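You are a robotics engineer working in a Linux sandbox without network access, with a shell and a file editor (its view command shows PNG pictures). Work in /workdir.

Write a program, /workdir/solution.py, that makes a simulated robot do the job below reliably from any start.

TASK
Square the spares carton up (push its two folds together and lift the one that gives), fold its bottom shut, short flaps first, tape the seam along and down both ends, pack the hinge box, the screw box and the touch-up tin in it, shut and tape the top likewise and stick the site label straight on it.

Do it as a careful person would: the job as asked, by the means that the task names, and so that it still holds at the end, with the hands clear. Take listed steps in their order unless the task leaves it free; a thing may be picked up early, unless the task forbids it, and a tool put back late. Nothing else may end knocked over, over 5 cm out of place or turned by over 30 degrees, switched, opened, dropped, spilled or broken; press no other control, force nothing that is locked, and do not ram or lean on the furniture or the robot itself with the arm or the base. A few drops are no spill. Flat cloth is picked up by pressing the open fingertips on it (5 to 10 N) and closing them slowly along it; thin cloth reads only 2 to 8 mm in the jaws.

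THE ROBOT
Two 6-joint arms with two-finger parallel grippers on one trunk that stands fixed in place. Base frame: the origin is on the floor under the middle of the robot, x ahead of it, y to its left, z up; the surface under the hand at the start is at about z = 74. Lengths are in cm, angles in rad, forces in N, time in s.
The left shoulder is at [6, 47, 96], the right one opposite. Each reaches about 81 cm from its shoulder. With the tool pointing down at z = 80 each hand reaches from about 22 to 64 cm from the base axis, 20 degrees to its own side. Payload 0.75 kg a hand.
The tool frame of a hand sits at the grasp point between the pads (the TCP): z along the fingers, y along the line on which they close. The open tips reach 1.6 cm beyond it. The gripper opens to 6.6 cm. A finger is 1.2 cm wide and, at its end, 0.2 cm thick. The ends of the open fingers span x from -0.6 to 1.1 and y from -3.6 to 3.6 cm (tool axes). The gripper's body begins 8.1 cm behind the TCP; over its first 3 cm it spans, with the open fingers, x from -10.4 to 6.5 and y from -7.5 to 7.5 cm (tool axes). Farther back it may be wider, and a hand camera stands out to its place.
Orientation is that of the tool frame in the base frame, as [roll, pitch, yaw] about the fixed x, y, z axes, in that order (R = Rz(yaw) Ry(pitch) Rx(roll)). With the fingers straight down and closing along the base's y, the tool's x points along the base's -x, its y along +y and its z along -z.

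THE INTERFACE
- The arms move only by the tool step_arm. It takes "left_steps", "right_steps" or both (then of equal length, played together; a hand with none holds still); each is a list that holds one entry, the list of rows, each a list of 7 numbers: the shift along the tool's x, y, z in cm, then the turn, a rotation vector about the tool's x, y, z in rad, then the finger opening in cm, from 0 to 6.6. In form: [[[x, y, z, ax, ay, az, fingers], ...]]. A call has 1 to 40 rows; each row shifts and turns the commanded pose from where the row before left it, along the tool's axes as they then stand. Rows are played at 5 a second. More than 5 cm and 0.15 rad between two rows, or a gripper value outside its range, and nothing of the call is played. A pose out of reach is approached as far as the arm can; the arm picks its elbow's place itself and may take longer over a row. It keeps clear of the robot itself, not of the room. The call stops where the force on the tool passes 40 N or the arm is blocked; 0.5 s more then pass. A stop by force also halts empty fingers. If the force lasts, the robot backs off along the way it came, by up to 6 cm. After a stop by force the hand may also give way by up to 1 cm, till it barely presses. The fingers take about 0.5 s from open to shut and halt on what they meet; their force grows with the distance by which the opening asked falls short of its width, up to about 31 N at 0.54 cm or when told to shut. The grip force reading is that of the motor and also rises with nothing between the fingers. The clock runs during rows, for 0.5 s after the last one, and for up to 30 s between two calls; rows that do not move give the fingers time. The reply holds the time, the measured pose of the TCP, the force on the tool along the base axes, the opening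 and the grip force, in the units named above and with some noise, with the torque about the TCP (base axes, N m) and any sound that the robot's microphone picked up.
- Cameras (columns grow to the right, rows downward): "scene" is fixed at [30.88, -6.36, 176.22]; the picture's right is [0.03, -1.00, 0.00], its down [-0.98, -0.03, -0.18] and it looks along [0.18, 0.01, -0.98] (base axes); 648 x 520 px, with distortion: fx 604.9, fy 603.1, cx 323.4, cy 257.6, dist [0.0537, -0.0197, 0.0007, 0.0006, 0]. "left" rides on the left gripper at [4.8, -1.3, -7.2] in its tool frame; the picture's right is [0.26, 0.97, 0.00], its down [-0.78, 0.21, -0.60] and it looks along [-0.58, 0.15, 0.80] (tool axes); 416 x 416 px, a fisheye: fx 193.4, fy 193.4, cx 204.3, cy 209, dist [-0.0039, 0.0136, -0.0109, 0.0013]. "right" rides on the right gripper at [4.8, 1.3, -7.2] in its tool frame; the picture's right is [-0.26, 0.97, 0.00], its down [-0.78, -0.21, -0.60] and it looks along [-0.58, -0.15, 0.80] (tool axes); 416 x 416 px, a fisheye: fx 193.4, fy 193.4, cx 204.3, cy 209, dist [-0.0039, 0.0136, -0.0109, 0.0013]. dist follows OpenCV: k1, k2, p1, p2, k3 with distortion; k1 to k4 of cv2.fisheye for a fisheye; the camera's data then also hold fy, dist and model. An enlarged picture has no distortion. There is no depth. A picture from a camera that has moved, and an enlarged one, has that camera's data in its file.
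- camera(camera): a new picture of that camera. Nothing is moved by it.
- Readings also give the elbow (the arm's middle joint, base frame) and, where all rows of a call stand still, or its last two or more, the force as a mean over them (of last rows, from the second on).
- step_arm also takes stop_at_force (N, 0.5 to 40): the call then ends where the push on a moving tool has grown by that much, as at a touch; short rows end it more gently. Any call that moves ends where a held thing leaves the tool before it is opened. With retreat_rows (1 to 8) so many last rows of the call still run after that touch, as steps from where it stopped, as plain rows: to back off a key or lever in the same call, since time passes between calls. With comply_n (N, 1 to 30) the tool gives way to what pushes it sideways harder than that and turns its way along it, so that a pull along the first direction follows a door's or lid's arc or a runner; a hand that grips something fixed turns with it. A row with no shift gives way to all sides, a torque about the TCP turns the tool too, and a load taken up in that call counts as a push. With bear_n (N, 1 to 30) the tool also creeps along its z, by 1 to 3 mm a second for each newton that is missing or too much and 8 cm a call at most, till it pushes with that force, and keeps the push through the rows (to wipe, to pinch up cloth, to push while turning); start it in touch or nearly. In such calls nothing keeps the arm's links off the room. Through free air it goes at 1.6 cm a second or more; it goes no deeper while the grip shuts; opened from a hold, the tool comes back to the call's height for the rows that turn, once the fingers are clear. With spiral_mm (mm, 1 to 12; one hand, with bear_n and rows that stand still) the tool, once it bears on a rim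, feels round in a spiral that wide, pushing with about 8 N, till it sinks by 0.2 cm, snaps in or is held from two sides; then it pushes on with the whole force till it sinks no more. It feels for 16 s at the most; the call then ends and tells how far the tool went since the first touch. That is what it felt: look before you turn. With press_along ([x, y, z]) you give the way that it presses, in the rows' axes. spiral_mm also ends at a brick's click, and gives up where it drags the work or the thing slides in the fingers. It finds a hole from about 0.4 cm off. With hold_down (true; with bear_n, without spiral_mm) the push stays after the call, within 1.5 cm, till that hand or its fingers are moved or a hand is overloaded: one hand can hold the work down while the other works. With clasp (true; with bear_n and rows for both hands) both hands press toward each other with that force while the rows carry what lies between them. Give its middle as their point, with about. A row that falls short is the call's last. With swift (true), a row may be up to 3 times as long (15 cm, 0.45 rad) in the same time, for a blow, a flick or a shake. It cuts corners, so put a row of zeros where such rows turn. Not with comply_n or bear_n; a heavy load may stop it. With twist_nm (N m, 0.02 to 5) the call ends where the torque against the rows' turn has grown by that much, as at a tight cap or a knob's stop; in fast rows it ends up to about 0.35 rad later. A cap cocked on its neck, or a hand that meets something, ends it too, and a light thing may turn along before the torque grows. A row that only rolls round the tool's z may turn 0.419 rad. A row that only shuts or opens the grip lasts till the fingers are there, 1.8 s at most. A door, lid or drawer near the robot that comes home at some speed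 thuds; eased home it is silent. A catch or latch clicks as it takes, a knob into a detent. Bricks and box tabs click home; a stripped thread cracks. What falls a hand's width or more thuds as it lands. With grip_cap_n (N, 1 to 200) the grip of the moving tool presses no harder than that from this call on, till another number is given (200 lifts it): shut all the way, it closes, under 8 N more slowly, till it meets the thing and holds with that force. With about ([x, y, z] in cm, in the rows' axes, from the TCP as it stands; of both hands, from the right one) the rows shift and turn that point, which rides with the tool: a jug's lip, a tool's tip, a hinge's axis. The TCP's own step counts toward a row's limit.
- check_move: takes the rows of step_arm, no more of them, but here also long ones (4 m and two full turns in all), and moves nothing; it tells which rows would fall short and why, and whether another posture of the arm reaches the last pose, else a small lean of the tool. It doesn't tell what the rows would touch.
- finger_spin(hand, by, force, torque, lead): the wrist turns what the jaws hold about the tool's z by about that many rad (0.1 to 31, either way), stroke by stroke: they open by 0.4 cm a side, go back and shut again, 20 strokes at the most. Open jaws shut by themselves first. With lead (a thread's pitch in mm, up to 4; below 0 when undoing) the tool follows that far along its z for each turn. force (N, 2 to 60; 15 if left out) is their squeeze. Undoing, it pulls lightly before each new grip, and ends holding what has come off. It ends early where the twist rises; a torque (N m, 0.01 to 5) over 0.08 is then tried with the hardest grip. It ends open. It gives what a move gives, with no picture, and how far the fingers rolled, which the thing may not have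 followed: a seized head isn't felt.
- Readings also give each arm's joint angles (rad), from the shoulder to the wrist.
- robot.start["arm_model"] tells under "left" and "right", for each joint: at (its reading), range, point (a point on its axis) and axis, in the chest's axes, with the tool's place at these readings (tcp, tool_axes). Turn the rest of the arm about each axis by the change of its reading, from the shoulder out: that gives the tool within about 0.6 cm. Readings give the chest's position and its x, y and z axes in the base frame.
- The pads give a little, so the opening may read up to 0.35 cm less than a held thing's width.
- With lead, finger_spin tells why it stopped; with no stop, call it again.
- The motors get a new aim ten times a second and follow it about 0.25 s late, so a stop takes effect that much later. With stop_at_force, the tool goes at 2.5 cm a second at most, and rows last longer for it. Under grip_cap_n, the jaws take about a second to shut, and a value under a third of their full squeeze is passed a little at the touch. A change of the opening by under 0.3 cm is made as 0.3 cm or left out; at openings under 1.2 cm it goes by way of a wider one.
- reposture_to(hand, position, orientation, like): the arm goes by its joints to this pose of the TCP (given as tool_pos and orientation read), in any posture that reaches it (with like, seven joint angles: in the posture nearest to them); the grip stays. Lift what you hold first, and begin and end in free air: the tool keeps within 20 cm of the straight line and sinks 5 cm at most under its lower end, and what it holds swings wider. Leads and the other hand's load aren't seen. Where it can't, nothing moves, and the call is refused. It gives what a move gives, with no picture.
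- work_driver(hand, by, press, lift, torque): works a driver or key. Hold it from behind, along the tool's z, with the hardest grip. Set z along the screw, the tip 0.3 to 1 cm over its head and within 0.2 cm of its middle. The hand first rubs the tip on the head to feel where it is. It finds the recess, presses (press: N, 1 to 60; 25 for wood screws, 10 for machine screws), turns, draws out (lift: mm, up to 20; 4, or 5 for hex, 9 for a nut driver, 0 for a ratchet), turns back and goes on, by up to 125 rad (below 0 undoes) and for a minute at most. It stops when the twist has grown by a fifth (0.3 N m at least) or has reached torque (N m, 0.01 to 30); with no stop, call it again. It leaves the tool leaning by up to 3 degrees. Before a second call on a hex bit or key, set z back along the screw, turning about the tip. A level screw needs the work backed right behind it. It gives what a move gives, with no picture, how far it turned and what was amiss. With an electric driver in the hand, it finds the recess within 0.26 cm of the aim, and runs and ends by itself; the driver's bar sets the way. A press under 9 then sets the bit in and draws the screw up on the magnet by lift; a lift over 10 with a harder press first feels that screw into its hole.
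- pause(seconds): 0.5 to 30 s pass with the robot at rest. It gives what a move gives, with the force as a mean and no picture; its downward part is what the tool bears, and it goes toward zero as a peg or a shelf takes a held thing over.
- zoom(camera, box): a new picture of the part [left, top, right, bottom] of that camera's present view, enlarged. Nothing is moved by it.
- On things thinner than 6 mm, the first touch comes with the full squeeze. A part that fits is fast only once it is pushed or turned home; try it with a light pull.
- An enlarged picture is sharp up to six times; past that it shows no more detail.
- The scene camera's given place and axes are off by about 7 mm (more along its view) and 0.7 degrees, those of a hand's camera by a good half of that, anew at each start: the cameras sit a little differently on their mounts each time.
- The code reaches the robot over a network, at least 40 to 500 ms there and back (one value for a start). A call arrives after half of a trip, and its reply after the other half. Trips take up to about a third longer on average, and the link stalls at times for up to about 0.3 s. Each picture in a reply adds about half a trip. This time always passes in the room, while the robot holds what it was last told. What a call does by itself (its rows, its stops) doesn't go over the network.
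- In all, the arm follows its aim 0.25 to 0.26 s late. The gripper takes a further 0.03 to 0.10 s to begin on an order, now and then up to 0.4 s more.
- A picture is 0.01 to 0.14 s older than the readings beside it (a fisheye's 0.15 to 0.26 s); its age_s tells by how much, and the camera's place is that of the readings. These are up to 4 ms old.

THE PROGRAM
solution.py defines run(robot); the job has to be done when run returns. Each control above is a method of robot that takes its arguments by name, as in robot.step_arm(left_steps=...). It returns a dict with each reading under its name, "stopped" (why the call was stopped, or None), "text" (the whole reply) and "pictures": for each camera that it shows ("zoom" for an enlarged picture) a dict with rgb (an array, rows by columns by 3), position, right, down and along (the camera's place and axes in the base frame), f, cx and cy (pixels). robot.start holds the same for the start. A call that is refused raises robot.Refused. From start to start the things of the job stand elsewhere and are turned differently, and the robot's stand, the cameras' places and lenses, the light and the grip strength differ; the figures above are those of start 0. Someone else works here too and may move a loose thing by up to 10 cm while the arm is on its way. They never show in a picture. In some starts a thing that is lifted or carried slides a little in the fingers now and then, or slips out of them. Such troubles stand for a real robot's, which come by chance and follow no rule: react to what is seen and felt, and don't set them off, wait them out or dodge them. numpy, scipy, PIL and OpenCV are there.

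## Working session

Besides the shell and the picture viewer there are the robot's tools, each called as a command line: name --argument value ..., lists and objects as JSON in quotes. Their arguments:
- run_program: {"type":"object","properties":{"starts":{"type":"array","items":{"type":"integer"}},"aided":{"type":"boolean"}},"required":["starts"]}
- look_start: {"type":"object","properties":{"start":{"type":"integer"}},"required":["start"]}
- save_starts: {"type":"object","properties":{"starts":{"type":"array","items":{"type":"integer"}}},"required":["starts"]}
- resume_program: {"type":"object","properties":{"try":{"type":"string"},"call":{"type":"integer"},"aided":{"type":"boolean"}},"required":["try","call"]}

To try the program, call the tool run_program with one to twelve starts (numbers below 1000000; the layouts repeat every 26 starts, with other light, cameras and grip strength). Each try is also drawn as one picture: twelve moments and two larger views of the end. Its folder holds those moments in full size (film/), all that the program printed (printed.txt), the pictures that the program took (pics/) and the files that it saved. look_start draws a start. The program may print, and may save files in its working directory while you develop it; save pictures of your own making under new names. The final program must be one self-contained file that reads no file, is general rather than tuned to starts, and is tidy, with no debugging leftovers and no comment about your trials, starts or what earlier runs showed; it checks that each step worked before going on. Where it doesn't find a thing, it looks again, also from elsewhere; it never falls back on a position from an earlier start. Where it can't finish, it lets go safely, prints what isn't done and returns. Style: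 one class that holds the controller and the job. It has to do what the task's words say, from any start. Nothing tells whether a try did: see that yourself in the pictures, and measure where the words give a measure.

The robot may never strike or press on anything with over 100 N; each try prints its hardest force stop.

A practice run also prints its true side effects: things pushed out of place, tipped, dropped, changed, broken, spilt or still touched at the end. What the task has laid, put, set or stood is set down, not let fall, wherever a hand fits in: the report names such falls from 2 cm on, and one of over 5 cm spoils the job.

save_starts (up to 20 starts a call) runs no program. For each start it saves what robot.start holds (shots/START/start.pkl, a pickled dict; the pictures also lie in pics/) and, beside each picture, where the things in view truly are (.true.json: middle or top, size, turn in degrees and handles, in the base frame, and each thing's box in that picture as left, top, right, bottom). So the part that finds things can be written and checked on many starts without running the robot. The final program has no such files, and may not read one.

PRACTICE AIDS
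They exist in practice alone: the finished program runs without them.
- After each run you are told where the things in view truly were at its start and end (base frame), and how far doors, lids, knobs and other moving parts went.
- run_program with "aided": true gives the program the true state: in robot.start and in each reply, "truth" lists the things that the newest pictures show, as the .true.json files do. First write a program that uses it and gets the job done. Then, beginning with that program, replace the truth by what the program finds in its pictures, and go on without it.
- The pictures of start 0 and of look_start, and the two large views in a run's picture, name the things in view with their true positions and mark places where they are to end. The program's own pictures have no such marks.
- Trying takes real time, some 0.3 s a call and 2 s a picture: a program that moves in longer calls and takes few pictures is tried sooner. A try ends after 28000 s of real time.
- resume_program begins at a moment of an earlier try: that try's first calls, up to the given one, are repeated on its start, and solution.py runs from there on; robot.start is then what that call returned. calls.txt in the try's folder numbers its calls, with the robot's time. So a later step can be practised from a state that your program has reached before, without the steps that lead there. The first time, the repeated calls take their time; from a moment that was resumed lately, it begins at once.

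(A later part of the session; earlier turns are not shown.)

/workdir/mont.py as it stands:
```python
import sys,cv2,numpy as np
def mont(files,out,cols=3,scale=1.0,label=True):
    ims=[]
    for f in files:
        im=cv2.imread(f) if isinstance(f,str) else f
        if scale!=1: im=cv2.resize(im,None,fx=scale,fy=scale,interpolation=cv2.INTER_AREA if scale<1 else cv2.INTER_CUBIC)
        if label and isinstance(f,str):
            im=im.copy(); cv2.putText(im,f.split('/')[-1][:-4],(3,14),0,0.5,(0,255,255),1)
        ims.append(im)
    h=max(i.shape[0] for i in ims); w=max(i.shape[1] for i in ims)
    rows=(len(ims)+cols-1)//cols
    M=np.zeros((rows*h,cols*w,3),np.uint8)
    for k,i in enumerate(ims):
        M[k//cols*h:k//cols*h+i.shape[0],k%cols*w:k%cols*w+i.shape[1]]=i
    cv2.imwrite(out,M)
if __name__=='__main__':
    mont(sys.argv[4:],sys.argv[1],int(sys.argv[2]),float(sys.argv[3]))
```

```bash
cd /workdir/dev; cat kin.py base.py plan.py dev.py lib.py
```

```text
import math
import numpy as np
from scipy.spatial.transform import Rotation as Rot

SIDE = {'left': 1.0, 'right': -1.0}
UPPER, FORE, HAND, CRANK = 30.59, 30.0, 20.0, 0.1974
LIMITS = np.array([[-3.05, 3.05], [-1.815, 1.2217], [0.035, 3.106], [-3.054, 3.054], [-1.8326, 2.199], [-3.054, 3.054]])
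X, Y, Z = np.eye(3)


def unit(v):
    v = np.asarray(v, float)
    return v / np.linalg.norm(v)


def rot(axis, angle):
    return Rot.from_rotvec(unit(axis) * angle).as_matrix()


def rotvec(R):
    return Rot.from_matrix(R).as_rotvec()


def pose(p, R=None):
    T = np.eye(4)
    T[:3, 3] = p
    if R is not None:
        T[:3, :3] = R
    return T


def inv(T):
    return pose(-T[:3, :3].T @ T[:3, 3], T[:3, :3].T)


def app(T, P):
    return np.asarray(P, float) @ T[:3, :3].T + T[:3, 3]


def frame_zy(z, y):
    z = unit(z)
    x = unit(np.cross(y, z))
    return np.column_stack([x, np.cross(z, x), z])


def frame_zx(z, x):
    z = unit(z)
    y = unit(np.cross(z, x))
    return np.column_stack([np.cross(y, z), y, z])


def Rz(a):
    c, s = math.cos(a), math.sin(a)
    return np.array([[c, -s, 0], [s, c, 0], [0, 0, 1.0]])


def Ry(a):
    c, s = math.cos(a), math.sin(a)
    return np.array([[c, 0, s], [0, 1.0, 0], [-s, 0, c]])


def Rx(a):
    c, s = math.cos(a), math.sin(a)
    return np.array([[1.0, 0, 0], [0, c, -s], [0, s, c]])


def shoulder(hand):
    return np.array([6.0, 47.0 * SIDE[hand], 96.0])


def fk(hand, q, links=False):
    m = -SIDE[hand]
    R = Rz(m * q[0])
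    elbow = shoulder(hand) + R @ Ry(q[1] + CRANK) @ Z * UPPER
    R = R @ Ry(q[1] + q[2])
    wrist = elbow + R[:, 2] * FORE
    R = R @ Rz(m * q[3]) @ Ry(q[4]) @ Rz(m * q[5])
    T = pose(wrist + R[:, 2] * HAND, R)
    return (T, elbow, wrist) if links else T


def ik(hand, T):
    """Both wrist postures (elbow up) for a tool pose, and how far the wrist is inside the arm's reach."""
    m = -SIDE[hand]
    w = T[:3, 3] - T[:3, 2] * HAND - shoulder(hand)
    d = float(np.linalg.norm(w))
    spare = UPPER + FORE - d
    d = min(d, UPPER + FORE - 1e-6)
    head = math.atan2(w[1], w[0])
    lean = math.atan2(math.hypot(w[0], w[1]), w[2])
    a = math.acos(max(-1, min(1, (UPPER ** 2 + d * d - FORE ** 2) / (2 * UPPER * d))))
    b = math.acos(max(-1, min(1, (FORE ** 2 + d * d - UPPER ** 2) / (2 * FORE * d))))
    q1 = lean - a - CRANK
    W = (Rz(head) @ Ry(lean + b)).T @ T[:3, :3]
    bend = math.acos(max(-1, min(1, W[2, 2])))
    out = []
    for s in (1, -1):
        out.append(np.array([m * head, q1, lean + b - q1, m * math.atan2(s * W[1, 2], s * W[0, 2]), s * bend,
                             m * math.atan2(s * W[2, 1], -s * W[2, 0])]))
    return out, spare
import cv2
HANDS = ('left', 'right')
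rad = math.radians
LAG_UP = np.array([3, 8, 7, 5, 5, 6]) / 1000
LAG_DOWN = np.array([3, 6, 10, 5, 5, 6]) / 1000
STIFF = np.array([72.0, 320.0, 260.0, 75.0, 100.0, 12.0])


class Failed(Exception):
    pass


def blend(A, B, t):
    R = A[:3, :3] @ Rot.from_rotvec(rotvec(A[:3, :3].T @ B[:3, :3]) * t).as_matrix()
    return pose(A[:3, 3] + t * (B[:3, 3] - A[:3, 3]), R)


def apart(A, B):
    return float(np.linalg.norm(B[:3, 3] - A[:3, 3])), float(np.linalg.norm(rotvec(A[:3, :3].T @ B[:3, :3])))


def shifted(T, d):
    return pose(T[:3, 3] + d, T[:3, :3])


def tip_pose(tip, R, off=(0, 0, 1.6)):
    return pose(np.asarray(tip, float) - R @ np.array(off, float), R)


def nearest_joints(hand, T, near):
    options, spare = ik(hand, T)
    for q in options:
        q[[3, 5]] += 2 * math.pi * np.round((near - q)[[3, 5]] / (2 * math.pi))
    return min(options, key=lambda q: np.abs(q - near).sum()), spare


def give(hand, q, force):
    """How far the joints yield when the fingertips exert this force (tool axes)."""
    if not force.any():
        return np.zeros(6)
    T = fk(hand, q)
    tip = app(T, [0, 0, 1.6])
    lever = np.array([app(fk(hand, q + d), [0, 0, 1.6]) - tip for d in np.eye(6) * 1e-4]) * 100
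    return lever @ (T[:3, :3] @ force) / STIFF


class Base:
    def __init__(self, robot):
        self.robot = robot
        self.now = robot.start
        self.dq = {h: np.zeros(6) for h in HANDS}
        self.jaw = {h: 6.6 for h in HANDS}
        self.lag = {h: np.zeros(6) for h in HANDS}
        self.push = {h: np.zeros(3) for h in HANDS}
        self.load = {h: np.zeros((0, 4)) for h in HANDS}
        self.sent, self.q, self.solids = {}, {}, {}

    def begin(self):
        for h in HANDS:
            self.sent[h] = pose(self.read(h)[:3, 3], frame_zy(-Z, Y))
            self.q[h] = self.joints(h)

    def call(self, name, **k):
        r = getattr(self.robot, name)(**k)
        if 'left_tool_pos' in r:
            self.now = r
        return r

    def read(self, h):
        return pose(self.now[h + '_tool_pos'], Rot.from_euler('xyz', self.now[h + '_orientation']).as_matrix())

    def motors(self, h):
        rough = np.delete(self.now[h + '_joint angles'], 2)
        return nearest_joints(h, self.read(h), rough)[0] if abs(rough[4]) > 0.1 and rough[2] > 0.3 else rough

    def joints(self, h):
        return self.motors(h) + self.dq[h]

    def tool(self, h):
        return fk(h, self.joints(h))

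    def aim(self, h):
        return fk(h, self.q[h])

    def force(self, h):
        return np.array(self.now[h + '_force'])

    def allowed(self, h, q, margin=0.03):
        m = q - self.dq[h]
        return bool(np.all(m > LIMITS[:, 0] + margin) and np.all(m < LIMITS[:, 1] - margin))

    def solve(self, h, T, near):
        q, spare = nearest_joints(h, T, near)
        if spare < 0.3 or not self.allowed(h, q):
            raise Failed(f'the {h} hand cannot reach {T[:3, 3].round(1)} (joints {q.round(2)}, spare {spare:.1f})')
        return q

    def plan(self, keys, pushes, speed, turn):
        """Joint paths through key poses (straight lines) or key joint sets, one entry a row, for both hands in step."""
        paths = {h: [np.r_[self.q[h], self.push[h]]] for h in keys}
        for i in range(max(len(k) for k in keys.values())):
            goals = {h: k[min(i, len(k) - 1)] for h, k in keys.items()}
            n = 1
            while True:
                part, worst = {}, 0.0
                for h, goal in goals.items():
                    q0, f0 = paths[h][-1][:6], paths[h][-1][6:]
                    qs, A = [q0], fk(h, q0)
                    for j in range(1, n + 1):
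                        qs.append(q0 + (goal - q0) * j / n if goal.ndim == 1 else self.solve(h, blend(A, goal, j / n), qs[-1]))
                    f1 = fk(h, qs[-1])[:3, :3].T @ pushes[h][min(i, len(pushes[h]) - 1)] if h in pushes else f0
                    part[h] = [np.r_[qs[j], f0 + (f1 - f0) * j / n] for j in range(1, n + 1)]
                    worst = max(worst, np.linalg.norm(f1 - f0) / n / 2.5)
                    for a, b in zip(qs, qs[1:]):
                        d, r = apart(fk(h, a), fk(h, b))
                        worst = max(worst, d / min(speed / 5, 3.8), r / min(turn / 5, 0.115), np.abs(b - a).max() / 0.2)
                if worst <= 1.001:
                    break
                if n > 300:
                    raise Failed('a path runs through a singular posture')
                n = max(n + 1, math.ceil(n * worst))
            for h in keys:
                paths[h] += part[h]
        return paths

    def order(self, h, row, step):
        """The pose to ask for so that the arm comes to rest at the row's true joint angles with the row's push."""
        q = row[:6]
        self.lag[h] = np.clip(self.lag[h] + step[:6] / 0.003, -1, 1)
        down = LAG_DOWN.copy()
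        down[1] += 0.028 * max(0.0, math.sin(q[1] + CRANK + 0.1))
        return fk(h, q - self.dq[h] + give(h, q, row[6:]) + self.lag[h] * np.where(self.lag[h] > 0, LAG_UP, down))

    def move(self, left=None, right=None, speed=18.0, turn=0.6, jaws=None, wait=0, push=None, **opts):
        keys = {h: ([k] if isinstance(k, np.ndarray) else list(k)) for h, k in zip(HANDS, (left, right)) if k is not None}
        pushes = {h: np.atleast_2d(f).astype(float) for h, f in (push or {}).items()}
        for h in [*(jaws or {}), *pushes]:
            keys.setdefault(h, [self.q[h]])
        paths = self.plan(keys, pushes, speed, turn)
        self.jaw.update(jaws or {})
        for p in paths.values():
            p += [p[-1]] * wait
        total = len(next(iter(paths.values()))) - 1
        for first in range(0, total, 40):
            last = min(total, first + 40)
            args, orders = {}, {}
            for h, p in paths.items():
                orders[h] = [self.sent[h]] + [self.order(h, p[i + 1], p[i + 1] - p[i]) for i in range(first, last)]
                rows = []
                for i in range(1, len(orders[h])):
                    d, r = apart(orders[h][i - 1], orders[h][i])
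                    orders[h][i] = blend(orders[h][i - 1], orders[h][i], 1 / max(1, d / 4.95, r / 0.149))
                    D = inv(orders[h][i - 1]) @ orders[h][i]
                    rows.append([*map(float, D[:3, 3]), *map(float, rotvec(D[:3, :3])), float(self.jaw[h])])
                args[h + '_steps'] = [rows]
            r = self.call('step_arm', **args, **opts)
            if r['stopped']:
                self.resync(r['stopped'], orders)
                return r['stopped']
            for h, p in paths.items():
                self.sent[h], self.q[h], self.push[h] = orders[h][-1], p[last][:6], p[last][6:]
        return None

    def resync(self, why, orders):
        for h in HANDS:
            M = self.read(h)
            if 'now the measured one' in why:
                self.sent[h] = M
            elif h in orders:
                fine = [blend(A, B, t) for A, B in zip(orders[h], orders[h][1:]) for t in np.linspace(0, 1, 11)]
                self.sent[h] = min(fine, key=lambda T: np.dot(apart(T, M), (1, 3)))
            else:
                continue
            self.q[h], self.push[h] = self.joints(h), np.zeros(3)

    def goto(self, h, T, **k):
        return self.move(**{h: T}, **k)

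    def posture(self, h, T, flip=False):
        options, spare = ik(h, T)
        q = options[int(flip)]
        if spare < 0.3 or not self.allowed(h, q):
            raise Failed(f'the {h} hand cannot take {T[:3, 3].round(1)} (joints {q.round(2)}, spare {spare:.1f})')
        return q

    def grip(self, h, width, wait=2, **k):
        return self.move(jaws={h: width}, wait=wait, **k)
def solid(T, size):
    return inv(T), np.asarray(size, float) / 2


def hand_balls(hand, jaw):
    """The hand as balls (x, y, z, radius) in its tool frame."""
    eye = -1.3 * SIDE[hand]
    balls = [(0, y, -9.5, 2.0) for y in (-6, -3, 0, 3, 6)]
    for s in (1, -1):
        balls += [(0, s * (jaw / 2 + 0.1), 1.0, 0.7), (-0.2, s * (jaw / 2 + 0.4), -0.3, 1.1),
                  (-0.7, s * (jaw / 2 + 0.8), -2.3, 1.7), (-1.4, s * (jaw / 2 + 1.3), -5.4, 2.6)]
    balls += [(-8, 0, -12, 3.3), (-4, 0, -12.5, 2.2), (5, eye, -7.8, 1.9), (3.2, eye, -10.5, 2.0), (0, 0, -13, 3.7), (0, 0, -17, 3.7)]
    return np.array(balls)


FIXED = {'table': solid(pose([60, 0, 64]), [200, 200, 20]), 'plate': solid(pose([0, 0, 74]), [39, 140, 20]),
         'mast': solid(pose([-4, 0, 110]), [16, 16, 120])}


class Planner:
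    def balls(self, h, q):
        T, elbow, wrist = fk(h, q, True)
        own = np.vstack([hand_balls(h, self.jaw[h]), self.load[h]])
        arm = [np.r_[wrist + t * (elbow - wrist), 3.6] for t in np.linspace(0, 1, 8)]
        return np.vstack([np.column_stack([app(T, own[:, :3]), own[:, 3]]), arm])

    def gaps(self, B, others, skip=()):
        """How far the balls B are from each solid, and from the other arm's balls."""
        out = [np.min(np.linalg.norm(B[:, None, :3] - others[None, :, :3], axis=2) - B[:, None, 3] - others[None, :, 3])]
        for name, (T, half) in {**FIXED, **self.solids}.items():
            d = np.abs(app(T, B[:, :3])) - half
            gap = np.linalg.norm(np.maximum(d, 0), axis=1) + np.minimum(d.max(axis=1), 0) - B[:, 3]
            out.append(99.0 if name in skip else gap.min())
        return np.array(out)

    def route(self, h, goal, margin=2.5):
        """Joint waypoints to the goal that keep clear of everything known; less clear only near a tight start or end."""
        other = HANDS[1 - HANDS.index(h)]
        others = self.balls(other, self.q[other])
        ends = [self.balls(h, q) for q in (self.q[h], goal)]
        slack = [self.gaps(B, others) - 0.25 for B in ends]
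        low, high = LIMITS.T + self.dq[h] + np.array([[0.1], [-0.1]])

        def free(q):
            B = self.balls(h, q)
            need = np.min([s + 0.2 * np.linalg.norm((B - E)[:, :3], axis=1).max() for s, E in zip(slack, ends)], axis=0)
            return np.all(self.gaps(B, others) >= np.minimum(need, margin))

        def span(a, b):
            return np.linalg.norm((self.balls(h, a) - self.balls(h, b))[:, :3], axis=1).max() + 5 * np.abs(a - b).max()

        def clear(a, b):
            n = math.ceil(span(a, b) / 1.5) + 1
            return all(free(a + (b - a) * i / n) for i in sorted(range(1, n + 1), key=lambda i: (i * 0.618) % 1))

        def exits(q):
            T = fk(h, q)
            out = [q]
            for step in (-4 * T[:3, 2], -8 * T[:3, 2], 6 * Z, 12 * Z, -5 * T[:3, 2] + 8 * Z, -8 * T[:3, 2] + 8 * unit(shoulder(h) - T[:3, 3])):
                e, spare = nearest_joints(h, shifted(T, step), q)
                if spare > 1 and np.all(e > low) and np.all(e < high) and clear(q, e):
                    out.append(e)
            return out

        if clear(self.q[h], goal):
            return [goal]
        rng = np.random.default_rng(0)
        trees = [[(e, [e] if i else []) for i, e in enumerate(exits(q))] for q in (self.q[h], goal)]
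        for i in range(1500):
            grow, meet = trees[i % 2], trees[1 - i % 2]
            if i < 2 * max(map(len, trees)) and i // 2 < len(grow) and i < 14:
                new, way = grow[i // 2]
            else:
                aim = np.clip(self.q[h] + rng.random() * (goal - self.q[h]) + rng.normal(0, 0.25 + i / 1500, 6), low, high)
                near, way = min(grow, key=lambda n: np.abs(n[0] - aim) @ WEIGHT)
                new = near + (aim - near) * min(1, 25 / (np.abs(near - aim) @ WEIGHT))
                if not clear(near, new):
                    continue
                way = way + [new]
                grow.append((new, way))
            for near, rest in sorted(meet, key=lambda n: np.abs(n[0] - new) @ WEIGHT)[:7 if i < 14 else 2]:
                if clear(new, near):
                    a, b = (way, rest) if i % 2 == 0 else (rest, way)
                    points = [self.q[h]] + a + b[::-1] + [goal]
                    short = [0]
                    while short[-1] < len(points) - 1:
                        short.append(next(j for j in range(len(points) - 1, short[-1], -1)
                                          if j == short[-1] + 1 or clear(points[short[-1]], points[j])))
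                    return [points[j] for j in short[1:]]
        raise Failed(f'no free way for the {h} hand')

    def travel(self, h, goal, jaw=None, **k):
        goal = goal if goal.ndim == 1 else self.posture(h, goal)
        before = self.jaw[h]
        self.jaw[h] = max(before, jaw or 0)
        way = self.route(h, goal)
        self.jaw[h] = before
        return self.move(**{h: way}, jaws=None if jaw is None else {h: jaw}, **k)


WEIGHT = np.array([50, 45, 35, 15, 20, 8.0])
import pickle, json, os, time
np.set_printoptions(precision=2, suppress=True, linewidth=200)


def clean(pic):
    return {k: v for k, v in pic.items() if k != 'rgb'}


class Dev:
    def setup(self, state=None):
        self.calls = 0
        self.things = {}
        if state:
            self.__dict__.update(pickle.load(open(state, 'rb')))
        else:
            self.scene0 = clean(self.robot.start['pictures']['scene'])
            self.note(self.robot.start)
        return self

    def save(self, name):
        d = {k: v for k, v in self.__dict__.items() if k != 'robot'}
        d['now'] = {k: v for k, v in self.now.items() if k != 'pictures'}
        pickle.dump(d, open(name + '.pkl', 'wb'))
        self.log('saved', name, 'call', self.calls)

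    def log(self, *a):
        with open('log.txt', 'a') as f:
            print(*a, file=f)

    def note(self, r):
        for t in r.get('truth', []):
            self.things[t['name'].replace('spares carton ', '')] = dict(t, call=self.calls)

    def call(self, name, **k):
        r = super().call(name, **k)
        self.calls += 1
        self.note(r)
        if name in ('camera', 'zoom'):
            for cam, p in r['pictures'].items():
                os.makedirs('dump', exist_ok=True)
                pickle.dump(dict(pic=p, cam=cam, src=k['camera'], now={a: v for a, v in self.now.items() if a != 'pictures'}, things=self.things, dq=self.dq),
                            open(f'dump/{self.calls:04d}_{cam}.pkl', 'wb'))
        else:
            extra = [l for l in r['text'].split('\n') if not l.startswith(('left_', 'right_', 'time', 'chest', 'left joints', 'right joints', 'stops so far'))]
            if extra:
                self.log('  NOTE', self.calls, ' | '.join(extra)[:260])
        return r

    def pic(self, cam='scene'):
        return self.call('camera', camera=cam)['pictures'][cam]

    def zoom_at(self, P, size):
        p = self.scene0
        d = np.asarray(P, float) - p['position']
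        z = d @ p['along']
        u, v = p['cx'] + p['f'] * (d @ p['right']) / z, p['cy'] + p['f'] * (d @ p['down']) / z
        r = size / 2 * p['f'] / z
        box = [max(0, u - r * 1.24), max(0, v - r), min(647, u + r * 1.24), min(519, v + r)]
        return self.call('zoom', camera='scene', box=[int(b) for b in box])['pictures']['zoom']

    def st(self, tag, hands='lr'):
        out = [f'[{self.calls}] {tag}']
        for h in HANDS:
            if h[0] in hands:
                M = self.tool(h)
                out.append(f"{h[0].upper()} p{M[:3, 3].round(1)} e{(M[:3, 3] - self.aim(h)[:3, 3]).round(1)} F{self.force(h).round(0)} w{self.now[h + '_gripper_width']}")
        self.log(*out); self.tight('')

    def angles(self, extra=()):
        ab = lambda n: ''.join(w[0] for w in n.split())
        new = {n: t for n, t in self.things.items() if t['call'] == self.calls}
        s = ' '.join(f"{ab(n)}={t['now']:.1f}" for n, t in sorted(new.items(), key=lambda x: x[0].split()[::-1]) if 'now' in t)
        for n, t in new.items():
            if n in ('spares carton', 'inside') + tuple(extra) or 'tape' in n and 'gun' not in n:
                s += f" | {n} {t.get('centre', t.get('top'))} y{t.get('yaw')} t{t.get('tilt')}"
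        self.log('     ', s)


class Exp(Dev, Planner, Base):
    def room26(self):
        self.solids.update(feeder=solid(pose([62, 13, 78]), [15, 12, 8]), leaflet=solid(pose([85, -10, 90]), [30, 50, 32]),
                           gun=solid(pose([50.9, -53.3, 77], Rz(rad(5))), [31, 13, 6]), goods=solid(pose([46, 38, 76]), [28, 12, 4]))

    def tight(self, tag):
        names = ['arm'] + list({**FIXED, **self.solids})
        for h, o in (HANDS, HANDS[::-1]):
            g = self.gaps(self.balls(h, self.q[h]), self.balls(o, self.q[o]))
            t = {n: round(float(x), 1) for n, x in zip(names, g) if x < 2 and n != 'carton'}
            if t: self.log('  tight', tag, h, t)


DQ26 = {'right': np.radians([-1.66, -.11, .08, 4.9, -.76, -.33]), 'left': np.radians([-.39, -.4, -.2, 1.42, 1.3, 2.61])}
DOWN = frame_zy(-Z, Y)
def tilted(h, p, tilt, close):
    """tool pointing down, leaning `tilt` away from the shoulder; jaws close along heading `close`"""
    d=np.r_[(np.asarray(p)-shoulder(h))[:2],0]; d=unit(d)
    return frame_zy(-Z*math.cos(tilt)+d*math.sin(tilt), Rz(close)@X)
def frame_of(b):
    t=b.things['inside']; th=rad(t['yaw']+90)
    u,v=Rz(th)@X,Rz(th)@Y
    O=np.array(t['top'])+4.5*u; O[2]=74
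    return O,u,v
ROLLER=np.array([14.3,-4.8,0.2])
def gun_at(p,a,d):
    """gun pose with the roller centre at p, handle at angle a from the travel direction d"""
    return tip_pose(p,frame_zx(-np.cross(d,Z),-(math.cos(a)*d+math.sin(a)*Z)),ROLLER)
def clasp_pose(h,C,u,v,rho,half,t=30,flip=False):
    m=SIDE[h]; s=math.cos(rho)*Z+math.sin(rho)*u; t=rad(t)
    z=-m*v*math.cos(t)-s*math.sin(t)
    R=frame_zx(z,-s if flip else s)
    return tip_pose(C+m*half*v,R,(-0.6 if flip else 0.6,0,1.6))
def flap_grip(h,C,p,w,g,s=6.0,end=-1):
    """hand pose pinching a short flap; C = carton frame (x=u,y=v,z=w, origin in the middle); g = flap angle inward"""
    m=SIDE[h]; g=rad(g); p=rad(p)
    out=end*X*math.cos(g)-m*Y*math.sin(g); n=m*Y*math.cos(g)+end*X*math.sin(g)
    P=end*4.7*X+m*12*Y+s*out+0.2*n+w*Z
    return C@pose(P,frame_zx(-out*math.cos(p)-Z*math.sin(p),-Z))
def wall_frame(h,O,u,v,phi):
    f=rad(phi); up=-math.cos(f)*v+math.sin(f)*Z; n=np.cross(up,u)
    return pose(O+SIDE[h]*12*(v-n)+0.4*Z+8.5*up,np.column_stack([u,n,up]))
def stand(x,y,yaw,z=87.7): return pose([x,y,z],Rz(rad(yaw))@Ry(rad(90)))
def path(*ks): return {h:[k[h] for k in ks] for h in ks[0]}
def back(T,d): return T@pose([0,0,-d])
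def flap_push(h,C,g,r=6.0,lean=20,w=0,end=-1,m=None,yawh=0,off=0.4):
    """fingertips on the outside of a short flap at angle g"""
    m=SIDE[h] if m is None else m; g=rad(g); l=rad(lean)
    out=end*X*math.cos(g)-m*Y*math.sin(g); n=m*Y*math.cos(g)+end*X*math.sin(g)
    P=end*4.7*X+m*12*Y+r*out+off*n+w*Z
    return C@tip_pose(P,frame_zx(-end*X*math.cos(l)-m*Y*math.sin(l),m*Y),(0,0,1.6))
def long_axes(m,g,end=-1):
    g=rad(g); out=end*X*math.cos(g)-m*Z*math.sin(g); n=m*Z*math.cos(g)+end*X*math.sin(g)
    return end*5.1*X+m*8.5*Z,out,n
def long_grip(C,m,lean,along,xs,g=0,s=6.5,end=-1):
    H,out,n=long_axes(m,g,end); l=rad(lean)
    return C@pose(H+s*out+0.2*n+along*Y,frame_zx(-out*math.cos(l)-Y*math.sin(l),xs*Y))
def long_push(C,m,g,along,lean=40,r=6.5,end=-1,off=0.4):
    H,out,n=long_axes(m,g,end); l=rad(lean)
    return C@tip_pose(H+r*out+off*n+along*Y,frame_zx(-end*X*math.cos(l)-m*Z*math.sin(l),m*Z),(0.6*min(1,max(-1,(g-90+lean)/20)),0,1.6))
def rim(x,y,yaw,z=92.8):
    """frame on the carton's upper rim: x along the seam (to the near-left end), y across (to the right/front flap), z up"""
    return pose([x,y,z],Rz(rad(yaw+90)))
def straddle(K,e,c,z,roll,p=30,jaw=6.6):
    """lower fingertip at (e,-c,z); the other finger is on the +c (left) side, raised by roll"""
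    p,r=rad(p),rad(roll); zt=-X*math.cos(p)-Z*math.sin(p); up=Z*math.cos(p)-X*math.sin(p); k=-Y*math.cos(r)+up*math.sin(r)
    R=frame_zx(zt,-up*math.cos(r)-Y*math.sin(r))
    return K@tip_pose(np.array([e,-c,z])+k*(jaw/2+0.15),R,(0.6,0,1.6))
def presser(K,e,c,z,lean=15):
    l=rad(lean); return K@tip_pose([e,-c,z],frame_zx(-Z*math.cos(l)-Y*math.sin(l),-Y),(-0.6,0,1.6))
def folder(K,m,g,e,lean=45,r=6.5):
    """fingertips outside the long flap on side m (+1 left) at angle g"""
    g,l=rad(g),rad(lean); s=-m*Y
    P=e*X+8.5*s+r*(Z*math.cos(g)-s*math.sin(g))+0.4*(s*math.cos(g)+Z*math.sin(g))
    return K@tip_pose(P,frame_zx(-Z*math.cos(l)-s*math.sin(l),s),(0.6*min(1,max(-1,(g-math.pi/2+l)/0.35)),0,1.6))
```

resume_program --try "029_start26" --call 87 --aided true

```text
start 26: the program ran to its end; ended at 152 s after 12 calls; force stops 0; side effects: site carton back is still touched; site carton back bottom is still touched; site carton front bottom is still touched; picture: runs/034_start26/film.png
truly, at the start (base frame, cm): spares carton middle [50.0, -11.5, 74.2], turned -90.0 degrees; hinge box middle [45.9, 22.0, 75.8], turned -91.0 degrees; spares carton inside top [45.5, -11.5, 82.8], turned -90.0 degrees; screw box middle [46.3, 9.3, 75.9], turned -115.0 degrees; touch-up tin middle [33.6, 8.6, 76.0], turned -113.0 degrees; site label middle [60.5, 13.0, 81.5], turned -90.0 degrees; spares carton back bottom flap middle [40.6, -28.5, 75.2], turned to 0.0 degrees (shut 90.0, open 0.0); spares carton back wall middle [50.0, -28.5, 75.2], turned to 178.0 degrees (shut 90.0, open 0.0); spares carton front bottom flap middle [40.6, -11.5, 74.2], turned to 0.0 degrees (shut 90.0, open 0.0); spares carton left bottom flap middle [41.0, -8.0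, 74.9], turned to 0.0 degrees (shut 90.0, open 0.0); spares carton left wall middle [50.0, -8.0, 74.9], turned to 2.0 degrees (shut 90.0, open 0.0); spares carton back top flap middle [59.4, -28.5, 75.2], turned to 0.0 degrees (shut 90.0, open 0.0); spares carton front top flap middle [59.4, -11.5, 74.2], turned to 0.0 degrees (shut 90.0, open 0.0); spares carton left top flap middle [59.0, -8.0, 74.9], turned to 0.0 degrees (shut 90.0, open 0.0); label feeder middle [63.1, 13.0, 77.7], turned -90.0 degrees; red tape gun middle [50.9, -53.3, 76.9], turned 5.0 degrees
truly, at the end (base frame, cm): spares carton middle [35.5, -23.9, 87.7], turned 49.0 degrees; hinge box middle [53.9, 36.2, 75.8], turned -90.0 degrees; spares carton inside top [28.9, -18.1, 92.1], turned 49.0 degrees; screw box middle [43.2, 39.1, 75.9], turned -115.0 degrees; touch-up tin middle [35.2, 39.1, 76.0], turned -115.0 degrees; site label middle [60.5, 13.0, 81.5], turned -90.0 degrees; spares carton back bottom flap middle [39.8, -7.3, 97.0], turned to 0.0 degrees (shut 90.0, open 0.0); spares carton back wall middle [39.8, -7.3, 87.7], turned to 154.6 degrees (shut 90.0, open 0.0); spares carton right bottom flap middle [46.1, -6.7, 96.6], turned to -4.3 degrees (shut 90.0, open 0.0); spares carton right wall middle [45.8, -6.6, 87.7], turned to 25.4 degrees (shut 90.0, open 0.0); spares carton front bottom flap middle [35.3, -23.8, 97.0], turned to 2.3 degrees (shut 90.0, open 0.0); spares carton left bottom flap middle [29.2, -24.4, 96.6], turned to -4.6 degrees (shut 90.0, open 0.0); spares carton back top flap middle [39.8, -7.3, 78.3], turned to -0.3 degrees (shut 90.0, open 0.0); spares carton left wall middle [29.5, -24.5, 87.6], turned to 25.4 degrees (shut 90.0, open 0.0); spares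 carton right top flap middle [45.8, -6.6, 78.7], turned to -0.0 degrees (shut 90.0, open 0.0); spares carton front top flap middle [35.6, -24.0, 78.3], turned to -1.8 degrees (shut 90.0, open 0.0)
truly, parts that move: spares carton back bottom flap turns from 90 (shut) to 0 (open) degrees: 0 at the start, 0 to 0 on the way, 0 at the end; spares carton back wall turns from 90 (shut) to 0 (open) degrees: 178 at the start, 45 to 178 on the way, 154.6 at the end; spares carton front bottom flap turns from 90 (shut) to 0 (open) degrees: 0 at the start, 0 to 2.3 on the way, 2.3 at the end; spares carton left bottom flap turns from 90 (shut) to 0 (open) degrees: 0 at the start, -20.1 to 0 on the way, -4.6 at the end; spares carton left wall turns from 90 (shut) to 0 (open) degrees: 2 at the start, 2 to 135 on the way, 25.4 at the end; spares carton back top flap turns from 90 (shut) to 0 (open) degrees: 0 at the start, -13.6 to 0 on the way, -0.3 at the end; spares carton front top flap turns from 90 (shut) to 0 (open) degrees: 0 at the start, -2.1 to 2 on the way, -1.8 at the end; spares carton left top flap turns from 90 (shut) to 0 (open) degrees: 0 at the start, 0 to 19.9 on the way, 3.2 at the end
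```

```bash
cd /workdir; cat last.sh; ./last.sh 4 0.7 2
```

```text
#!/bin/bash
# usage: last.sh [cols scale first count] : log of newest run + montage /tmp/a.png
d=$(ls -dt /workdir/runs/* | head -1); echo $d
cut -c1-200 $d/log.txt | tail -${5:-60}; grep -A12 Traceback $d/printed.txt
python3 /workdir/mont.py /tmp/a.png ${1:-4} ${2:-0.7} $(ls $d/pics/*.png | grep -v '/000_' | tail -n +${3:-1} | head -${4:-12})
/workdir/runs/034_start26
[89] ready L p[31.1  0.5 99.5] e[-0.1  0.2 -0.1] F[-2.  6.  0.] w6.56 R p[ 55.9 -18.9  98.8] e[ 0.2 -0.1 -0.9] F[9. 6. 1.] w0.0
      bbf=0.0 fbf=1.3 lbf=-4.9 rbf=-5.5 btf=-0.3 ltf=5.9 rtf=-0.0 bw=91.5 lw=88.5 rw=88.5 | spares carton [39.2, -19.9, 87.6] y-19.0 t90 | inside [42.1, -11.7, 92.1] y-19.0 tNone
[91] shorts L p[37.7 -2.  95.4] e[-0.1  0.  -0.3] F[-1. -1.  3.] w6.56 R p[ 47.2 -16.   94. ] e[ 0.4 -0.3 -0.3] F[ 2. -1.  4.] w0.0
      bbf=0.0 fbf=1.3 lbf=-4.2 rbf=-2.3 btf=-0.3 ftf=-2.1 rtf=-0.0 bw=148.0 lw=32.0 rw=32.0 | spares carton [31.5, -15.3, 87.7] y3.0 t90 | inside [31.0, -6.7, 92.1] y3.0 tNone
[94] pressed L p[37.8 -1.9 95.4] e[-0.1  0.1 -0.3] F[-0.  0.  2.] w6.56 R p[ 50.  -17.1  93.5] e[ 0.1 -0.3 -0.9] F[-3. -2. -0.] w6.36
      bbf=0.0 fbf=1.3 lbf=-4.6 rbf=-3.9 btf=-0.3 ftf=-1.4 ltf=3.7 rtf=-0.0 bw=140.1 lw=39.9 rw=39.9 | spares carton [31.8, -17.7, 87.6] y13.0 t90
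saved s10 call 95
[96] 45 L p[35.9 -7.3 95.3] e[-0.2  0.  -0.6] F[-2.  9.  1.] w6.56 R p[ 50.1 -17.1  93.5] e[ 0.1 -0.3 -0.9] F[-2. -2.  0.] w6.36
      bbf=0.0 fbf=2.1 lbf=-4.6 rbf=-4.3 btf=-0.3 ftf=-1.8 ltf=3.4 bw=151.7 lw=28.3 rw=28.3 | spares carton [33.1, -21.1, 87.6] y30.0 t90
[98] 90 L p[34.  -9.5 93.8] e[-0.3  0.  -0.5] F[-1.  2.  2.] w6.56 R p[ 50.1 -17.2  93.5] e[ 0.2 -0.3 -0.9] F[-1. -1.  1.] w6.36
      bbf=0.0 fbf=2.3 lbf=-4.6 rbf=-4.3 btf=-0.3 ftf=-1.8 ltf=3.2 bw=154.6 lw=25.4 rw=25.4 | spares carton [35.5, -23.9, 87.7] y49.0 t90 | inside [28.9, -18.1, 92.1] y49.0 tNone
saved s11 call 99
```

View /tmp/a.png

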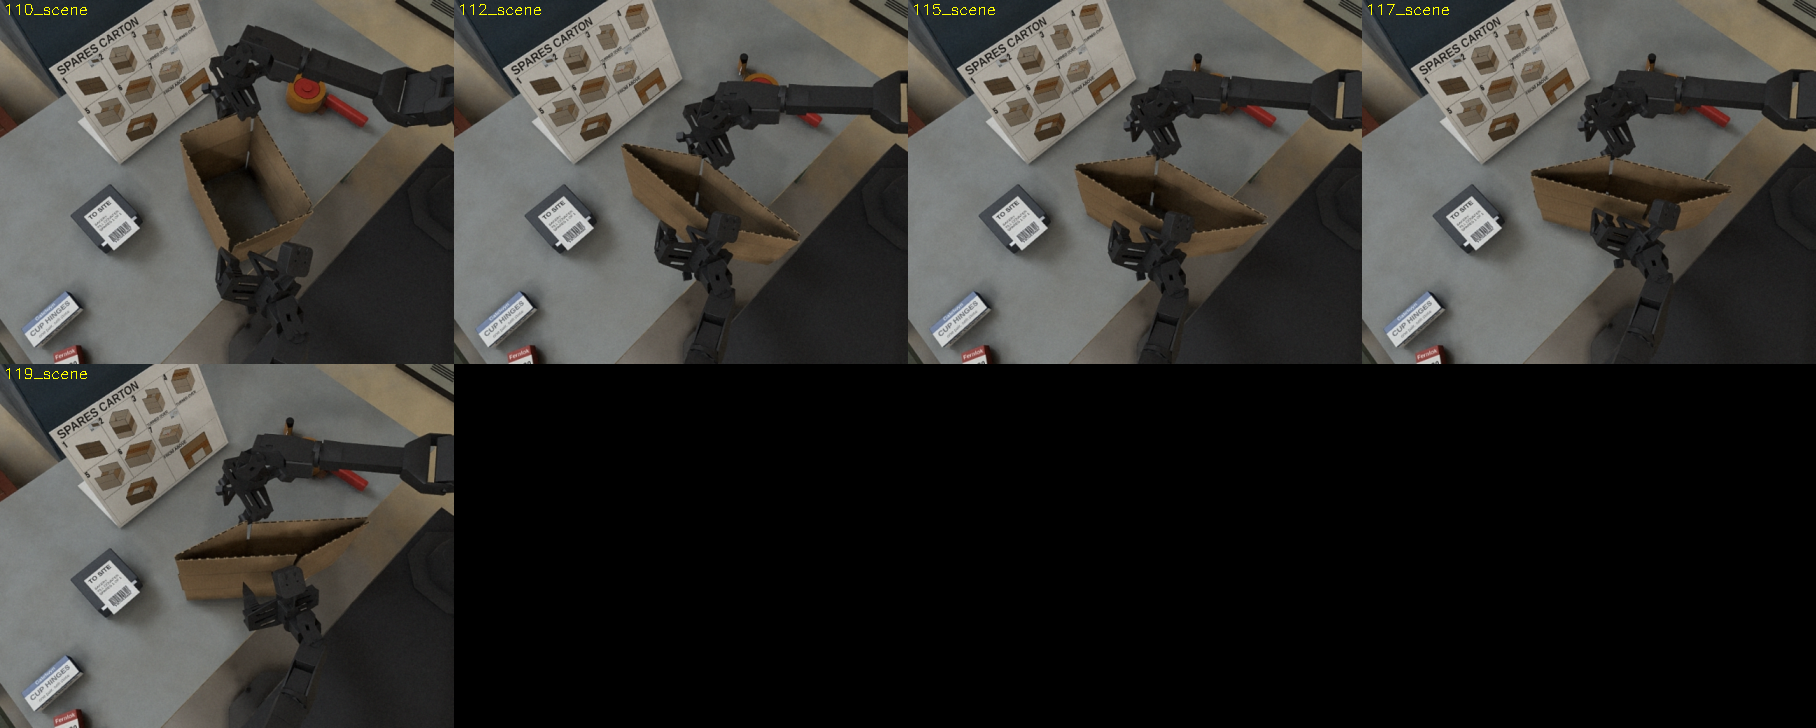

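```bash
cd /workdir; ls runs | tail -8; for r in 030 031 033; do echo == $r; cut -c1-190 runs/${r}_start26/log.txt | tail -32; done; cat dev/e21.py
```

```text
027_start26
028_start26
029_start26
030_start26
031_start26
032_start26
033_start26
034_start26
== 030
[81] ready L p[40.2 13.2 99.4] e[-0.3 -0.  -0.2] F[-5.  4. -1.] w3.02 R p[ 39.9 -17.8  99.4] e[-0.  -0.  -0.2] F[1. 0. 2.] w3.05
      bbf=0.0 fbf=1.3 lbf=-6.9 rbf=-7.0 btf=-0.3 ltf=5.9 rtf=-0.0 bw=90.9 lw=89.1 rw=89.1 | spares carton [31.5, -2.0, 87.6] y-91.0 t90 | inside [40.1, -2.1, 92.1] y-91.0 tNone
saved s9 call 82
[83] 90 L p[41.7  4.6 95.3] e[1.4 0.8 1. ] F[-5. 11. 10.] w3.05 R p[41.2 -9.4 94.2] e[ 1.1 -0.9 -0.1] F[-3. -6.  4.] w3.02
      bbf=-0.1 fbf=1.3 lbf=81.2 rbf=90.8 btf=1.0 ltf=5.9 rtf=-0.0 bw=91.3 lw=88.7 rw=88.7 | spares carton [31.7, -2.2, 87.6] y-91.0 t90 | inside [40.4, -2.3, 92.1] y-91.0 tNone
[85] off L p[40.2  7.3 99.5] e[-0.2 -0.2 -0.2] F[ 6. -6.  0.] w3.02 R p[ 40.2 -12.3  99.3] e[ 0.2 -0.2 -0.3] F[7. 6. 1.] w3.05
      bbf=-0.1 fbf=0.4 lbf=40.3 rbf=45.1 btf=-0.6 ltf=5.9 rtf=-0.0 bw=92.7 lw=87.3 rw=87.3 | spares carton [31.0, -2.3, 87.6] y-89.0 t90 | inside [39.7, -2.3, 92.1] y-89.0 tNone
[87] 120 L p[40.   4.1 91.1] e[-0.3 -0.4  0.1] F[ 1. -2.  5.] w3.02 R p[40.2 -9.  90.8] e[ 0.1  0.2 -0.2] F[2. 3. 5.] w3.05
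      bbf=-1.4 fbf=-0.7 lbf=124.6 rbf=123.2 btf=0.9 ltf=5.9 rtf=-0.0 bw=92.3 lw=87.7 rw=87.7 | spares carton [31.2, -2.4, 87.6] y-89.0 t90 | inside [39.9, -2.3, 92.1] y-89.0 tNone
[89] off L p[40.3  4.9 97.5] e[-0. -0.  0.] F[ 2. -3. -3.] w3.02 R p[40.2 -9.8 97.1] e[ 0.1 -0.3 -0.4] F[ 0.  0. -4.] w3.05
      bbf=-1.4 fbf=-0.7 lbf=64.2 rbf=63.5 btf=0.8 ltf=5.9 rtf=-0.0 bw=92.3 lw=87.7 rw=87.7 | spares carton [31.2, -2.4, 87.6] y-89.0 t90 | inside [39.9, -2.3, 92.1] y-89.0 tNone
[91] 135 L p[39.7  4.7 90. ] e[-0.6 -0.7  0.5] F[ 6. -8.  2.] w3.02 R p[39.8 -9.6 89.4] e[-0.3  0.4 -0.2] F[2. 5. 4.] w3.05
      bbf=-1.5 fbf=-0.7 lbf=135.8 rbf=137.0 btf=1.9 ftf=0.8 ltf=5.9 rtf=-0.0 bw=92.3 lw=87.7 rw=87.7 | spares carton [31.3, -2.3, 87.6] y-89.0 t90
[93] off L p[40.3  4.8 97.6] e[-0.   0.   0.1] F[ 1. -3. -3.] w3.02 R p[40.3 -9.7 97. ] e[ 0.2 -0.3 -0.5] F[ 1.  0. -4.] w3.05
      bbf=-1.5 fbf=-0.7 lbf=70.9 rbf=71.2 btf=1.4 ltf=5.9 rtf=-0.0 bw=92.4 lw=87.6 rw=87.6 | spares carton [31.3, -2.3, 87.6] y-89.0 t90 | inside [40.0, -2.2, 92.1] y-89.0 tNone
saved s10 call 94
== 031
[98] pinched L p[48.5  1.2 99. ] e[-0.1 -0.6 -0.3] F[-5.  5. -0.] w0.28 R p[31.7 -6.6 98.8] e[ 0.3 -0.2 -0.5] F[-1. -2.  2.] w0.24
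      bbf=-1.3 fbf=-0.5 lbf=70.9 rbf=71.2 btf=1.5 ftf=0.6 ltf=5.9 bw=92.4 lw=87.6 rw=87.6 | spares carton [31.4, -2.4, 87.6] y-90.0 t90 | inside [40.1, -2.3, 92.1] y-90.0 tNone
[103] free L p[ 38.3  -1.  103.6] e[-0.2 -0.2 -0. ] F[ 4. -9.  1.] w2.98 R p[ 43.9 -21.4 103.9] e[ 0.3 -0.3 -0.5] F[-8. -5. -4.] w3.04
      bbf=-0.3 fbf=0.2 lbf=70.8 rbf=71.0 btf=1.2 ftf=0.6 ltf=5.9 bw=92.3 lw=87.7 rw=87.7 | spares carton [38.3, -19.6, 87.6] y-20.0 t90 | inside [41.3, -11.4, 92.1] y-20.0 tNone
saved s11 call 104
saved s12 call 106
[107] 15 L p[ 43.8  -0.  102.5] e[2.7 2.1 2.5] F[-7. 19. 15.] w3.04 R p[ 43.6 -22.5  99.6] e[ 0.7 -1.4 -0.4] F[-10. -12.   3.] w3.14
      bbf=7.3 fbf=7.3 lbf=70.8 rbf=71.1 btf=2.2 ftf=-0.9 rtf=-0.0 bw=90.1 lw=89.9 rw=89.9 | spares carton [36.1, -15.5, 87.6] y-47.0 t90 | inside [42.4, -9.6, 92.1] y-47.0 tNone
[109] 35 L p[ 45.5  -0.2 102.5] e[5.1 3.9 3.2] F[-6. 26. 20.] w2.98 R p[ 45.6 -22.5  99.5] e[ 1.9 -3.4  0.2] F[-16. -25.  11.] w3.32
      bbf=7.4 fbf=7.5 lbf=70.9 rbf=71.2 btf=2.2 ftf=-1.9 rtf=-0.0 bw=90.1 lw=89.9 rw=89.9 | spares carton [38.0, -15.7, 87.7] y-46.0 t90 | inside [44.2, -9.6, 92.1] y-46.0 tNone
  NOTE 111 stopped in row 3 (left hand): the arm was blocked (hand on something outside); the commanded pose is now the measured one
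[111] 60 L p[ 47.9   0.2 102.6] e[0. 0. 0.] F[10. -7.  6.] w3.0 R p[ 47.4 -22.4  99.4] e[0. 0. 0.] F[4. 1. 0.] w3.08
      bbf=6.7 fbf=5.8 lbf=70.9 rbf=71.3 btf=1.6 ftf=-1.2 rtf=-0.0 bw=90.3 lw=89.7 rw=89.7 | spares carton [40.2, -15.0, 87.6] y-47.0 t90 | inside [46.5, -9.1, 92.1] y-47.0 tNone
  NOTE 113 stopped in row 10 (left hand): the arm was blocked (hand on something outside); the commanded pose is now the measured one
[113] 88 L p[ 48.6   0.5 102.5] e[0. 0. 0.] F[-3.  3.  0.] w2.99 R p[ 47.8 -22.4  98. ] e[0. 0. 0.] F[-2. -1. -2.] w3.06
      bbf=5.1 fbf=3.4 lbf=70.9 rbf=71.3 btf=1.9 ftf=-1.7 rtf=-0.0 bw=90.8 lw=89.2 rw=89.2 | spares carton [40.8, -14.8, 87.6] y-46.0 t90 | inside [47.1, -8.8, 92.1] y-46.0 tNone
saved s13 call 114
== 033
[108] in L p[45.7  0.6 98.7] e[-0.1 -0.4 -0.4] F[-9.  6. -1.] w2.98 R p[ 40.3 -14.8  95.4] e[ 0.2 -0.1 -0.5] F[1. 0. 4.] w4.04
      bbf=-0.3 fbf=0.2 lbf=70.8 rbf=71.0 btf=1.2 ftf=0.6 ltf=5.9 rtf=-0.0 bw=92.3 lw=87.7 rw=87.7 | spares carton [38.3, -19.6, 87.6] y-20.0 t90 | inside [41.3, -11.4, 92.1] y-20.0 tNone
[110] spread L p[45.7  0.6 98.7] e[-0.1 -0.4 -0.4] F[-9.  6. -1.] w2.98 R p[ 40.4 -14.8  95.4] e[ 0.3 -0.1 -0.5] F[1. 0. 3.] w6.6
      bbf=-0.3 fbf=0.2 lbf=70.8 rbf=71.0 btf=1.2 ftf=0.6 ltf=5.9 rtf=-0.0 bw=92.3 lw=87.7 rw=87.7 | spares carton [38.3, -19.5, 87.6] y-20.0 t90 | inside [41.2, -11.4, 92.1] y-20.0 tNone
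saved s12 call 111
[112] z0 L p[45.7  0.6 98.7] e[-0.1 -0.4 -0.4] F[-8.  6. -1.] w2.98 R p[ 40.4 -14.8  94.6] e[ 0.3 -0.   0.2] F[ 1.  2. 11.] w6.16
      bbf=-0.3 fbf=0.2 lbf=76.2 rbf=76.2 btf=1.5 ftf=0.2 ltf=5.9 rtf=-0.0 bw=91.9 lw=88.1 rw=88.1 | spares carton [38.3, -19.5, 87.6] y-20.0 t90 | inside [41.3, -11.3, 92.1] y-20.0 tNone
[114] z-1 L p[45.7  0.6 98.7] e[-0.1 -0.4 -0.4] F[-8.  6. -1.] w2.98 R p[ 40.4 -14.7  93.8] e[0.3 0.  0.4] F[ 1.  1. 12.] w5.84
      bbf=-0.3 fbf=0.2 lbf=82.0 rbf=81.9 btf=1.7 ftf=0.0 ltf=5.9 rtf=-0.0 bw=91.7 lw=88.3 rw=88.3 | spares carton [38.4, -19.5, 87.6] y-20.0 t90 | inside [41.4, -11.3, 92.1] y-20.0 tNone
[116] z-2.5 L p[45.7  0.6 98.7] e[-0.1 -0.4 -0.4] F[-8.  6. -0.] w2.98 R p[ 40.3 -14.9  91.5] e[ 0.2 -0.2 -0.4] F[1. 1. 3.] w6.44
      bbf=-0.3 fbf=-0.5 lbf=103.5 rbf=111.9 btf=0.8 ftf=0.3 ltf=5.9 rtf=-0.0 bw=91.5 lw=88.5 rw=88.5 | spares carton [38.5, -19.7, 89.1] y-19.0 t90 | inside [40.7, -11.3, 93.6] y-19.0 tNone
[118] 50 L p[45.4 -5.2 99. ] e[2.5 1.7 0.4] F[-5. 13.  5.] w3.0 R p[ 40.5 -15.5  91.2] e[ 0.4 -0.8 -0.7] F[-1. -4.  0.] w6.47
  tight  left {'arm': 0.5}
  tight  right {'arm': 0.5}
      bbf=1.5 fbf=-0.5 lbf=107.3 rbf=108.8 btf=0.8 ftf=2.1 ltf=5.9 rtf=-0.0 bw=92.4 lw=87.6 rw=87.6 | spares carton [38.6, -19.2, 86.6] y-21.0 t68 | inside [40.9, -13.2, 94.0] y-21.0 tNone
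saved s13 call 119
[121] 90 L p[42.2 -8.8 93.3] e[-0.1  0.  -1.3] F[-1.  0.  1.] w2.98 R p[ 40.2 -15.8 104.3] e[ 0.4 -0.1 -0.1] F[-0.  0. -5.] w2.98
      bbf=-0.6 fbf=-0.4 lbf=71.7 rbf=70.9 btf=0.1 ftf=1.7 ltf=5.9 rtf=-0.0 bw=92.5 lw=87.5 rw=87.5 | spares carton [35.4, -26.2, 87.6] y-21.0 t90 | inside [38.5, -18.1, 92.1] y-21.0 tNone
saved s14 call 122
def run(robot):
    b=Exp(robot).setup('/workdir/runs/030_start26/s10.pkl')
    def look(tag,cam='scene'): b.st(tag); b.pic(cam); b.angles()
    C=stand(40,-2.3,1)
    b.move(**{h:shifted(b.aim(h),SIDE[h]*6*Y+7*Z) for h in HANDS})
    G=lambda C,s=6.5:{'left':long_grip(C,1,35,4,1,s=s),'right':long_grip(C,-1,-10,-4,-1,s=s)}
    b.move(**{h:b.posture(h,back(G(C)[h],6)) for h in HANDS},jaws={h:4 for h in HANDS})
    b.move(**G(C),speed=8)
    b.move(jaws={h:0 for h in HANDS},wait=3); look('pinched')
    b.move(**path(G(stand(40,-2.3,1,89)),*[G(stand(40+2*t,-2.3-9*t,70*t,89)) for t in (0.25,0.5,0.75,1)]),speed=10)
    C=stand(42,-11.3,70,87.9)
    b.move(**G(C),speed=4); b.move(jaws={h:3 for h in HANDS},wait=3)
    b.move(**{h:back(b.aim(h),5) for h in HANDS}); look('free')
    b.save('s11')
    C=stand(42,-11.6,70.5)
    P=lambda g,r=6.5:{'left':long_push(C,1,g,4,r=r),'right':long_push(C,-1,g,-4,r=r)}
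    b.move(**{h:b.posture(h,P(-25,11)[h]) for h in HANDS})
    b.move(**P(-15))
    b.save('s12')
    for g in (15,35,60,88):
        b.move(**path(P(g-10),P(g)),speed=6); look(f'{g}')
    b.save('s13')
```

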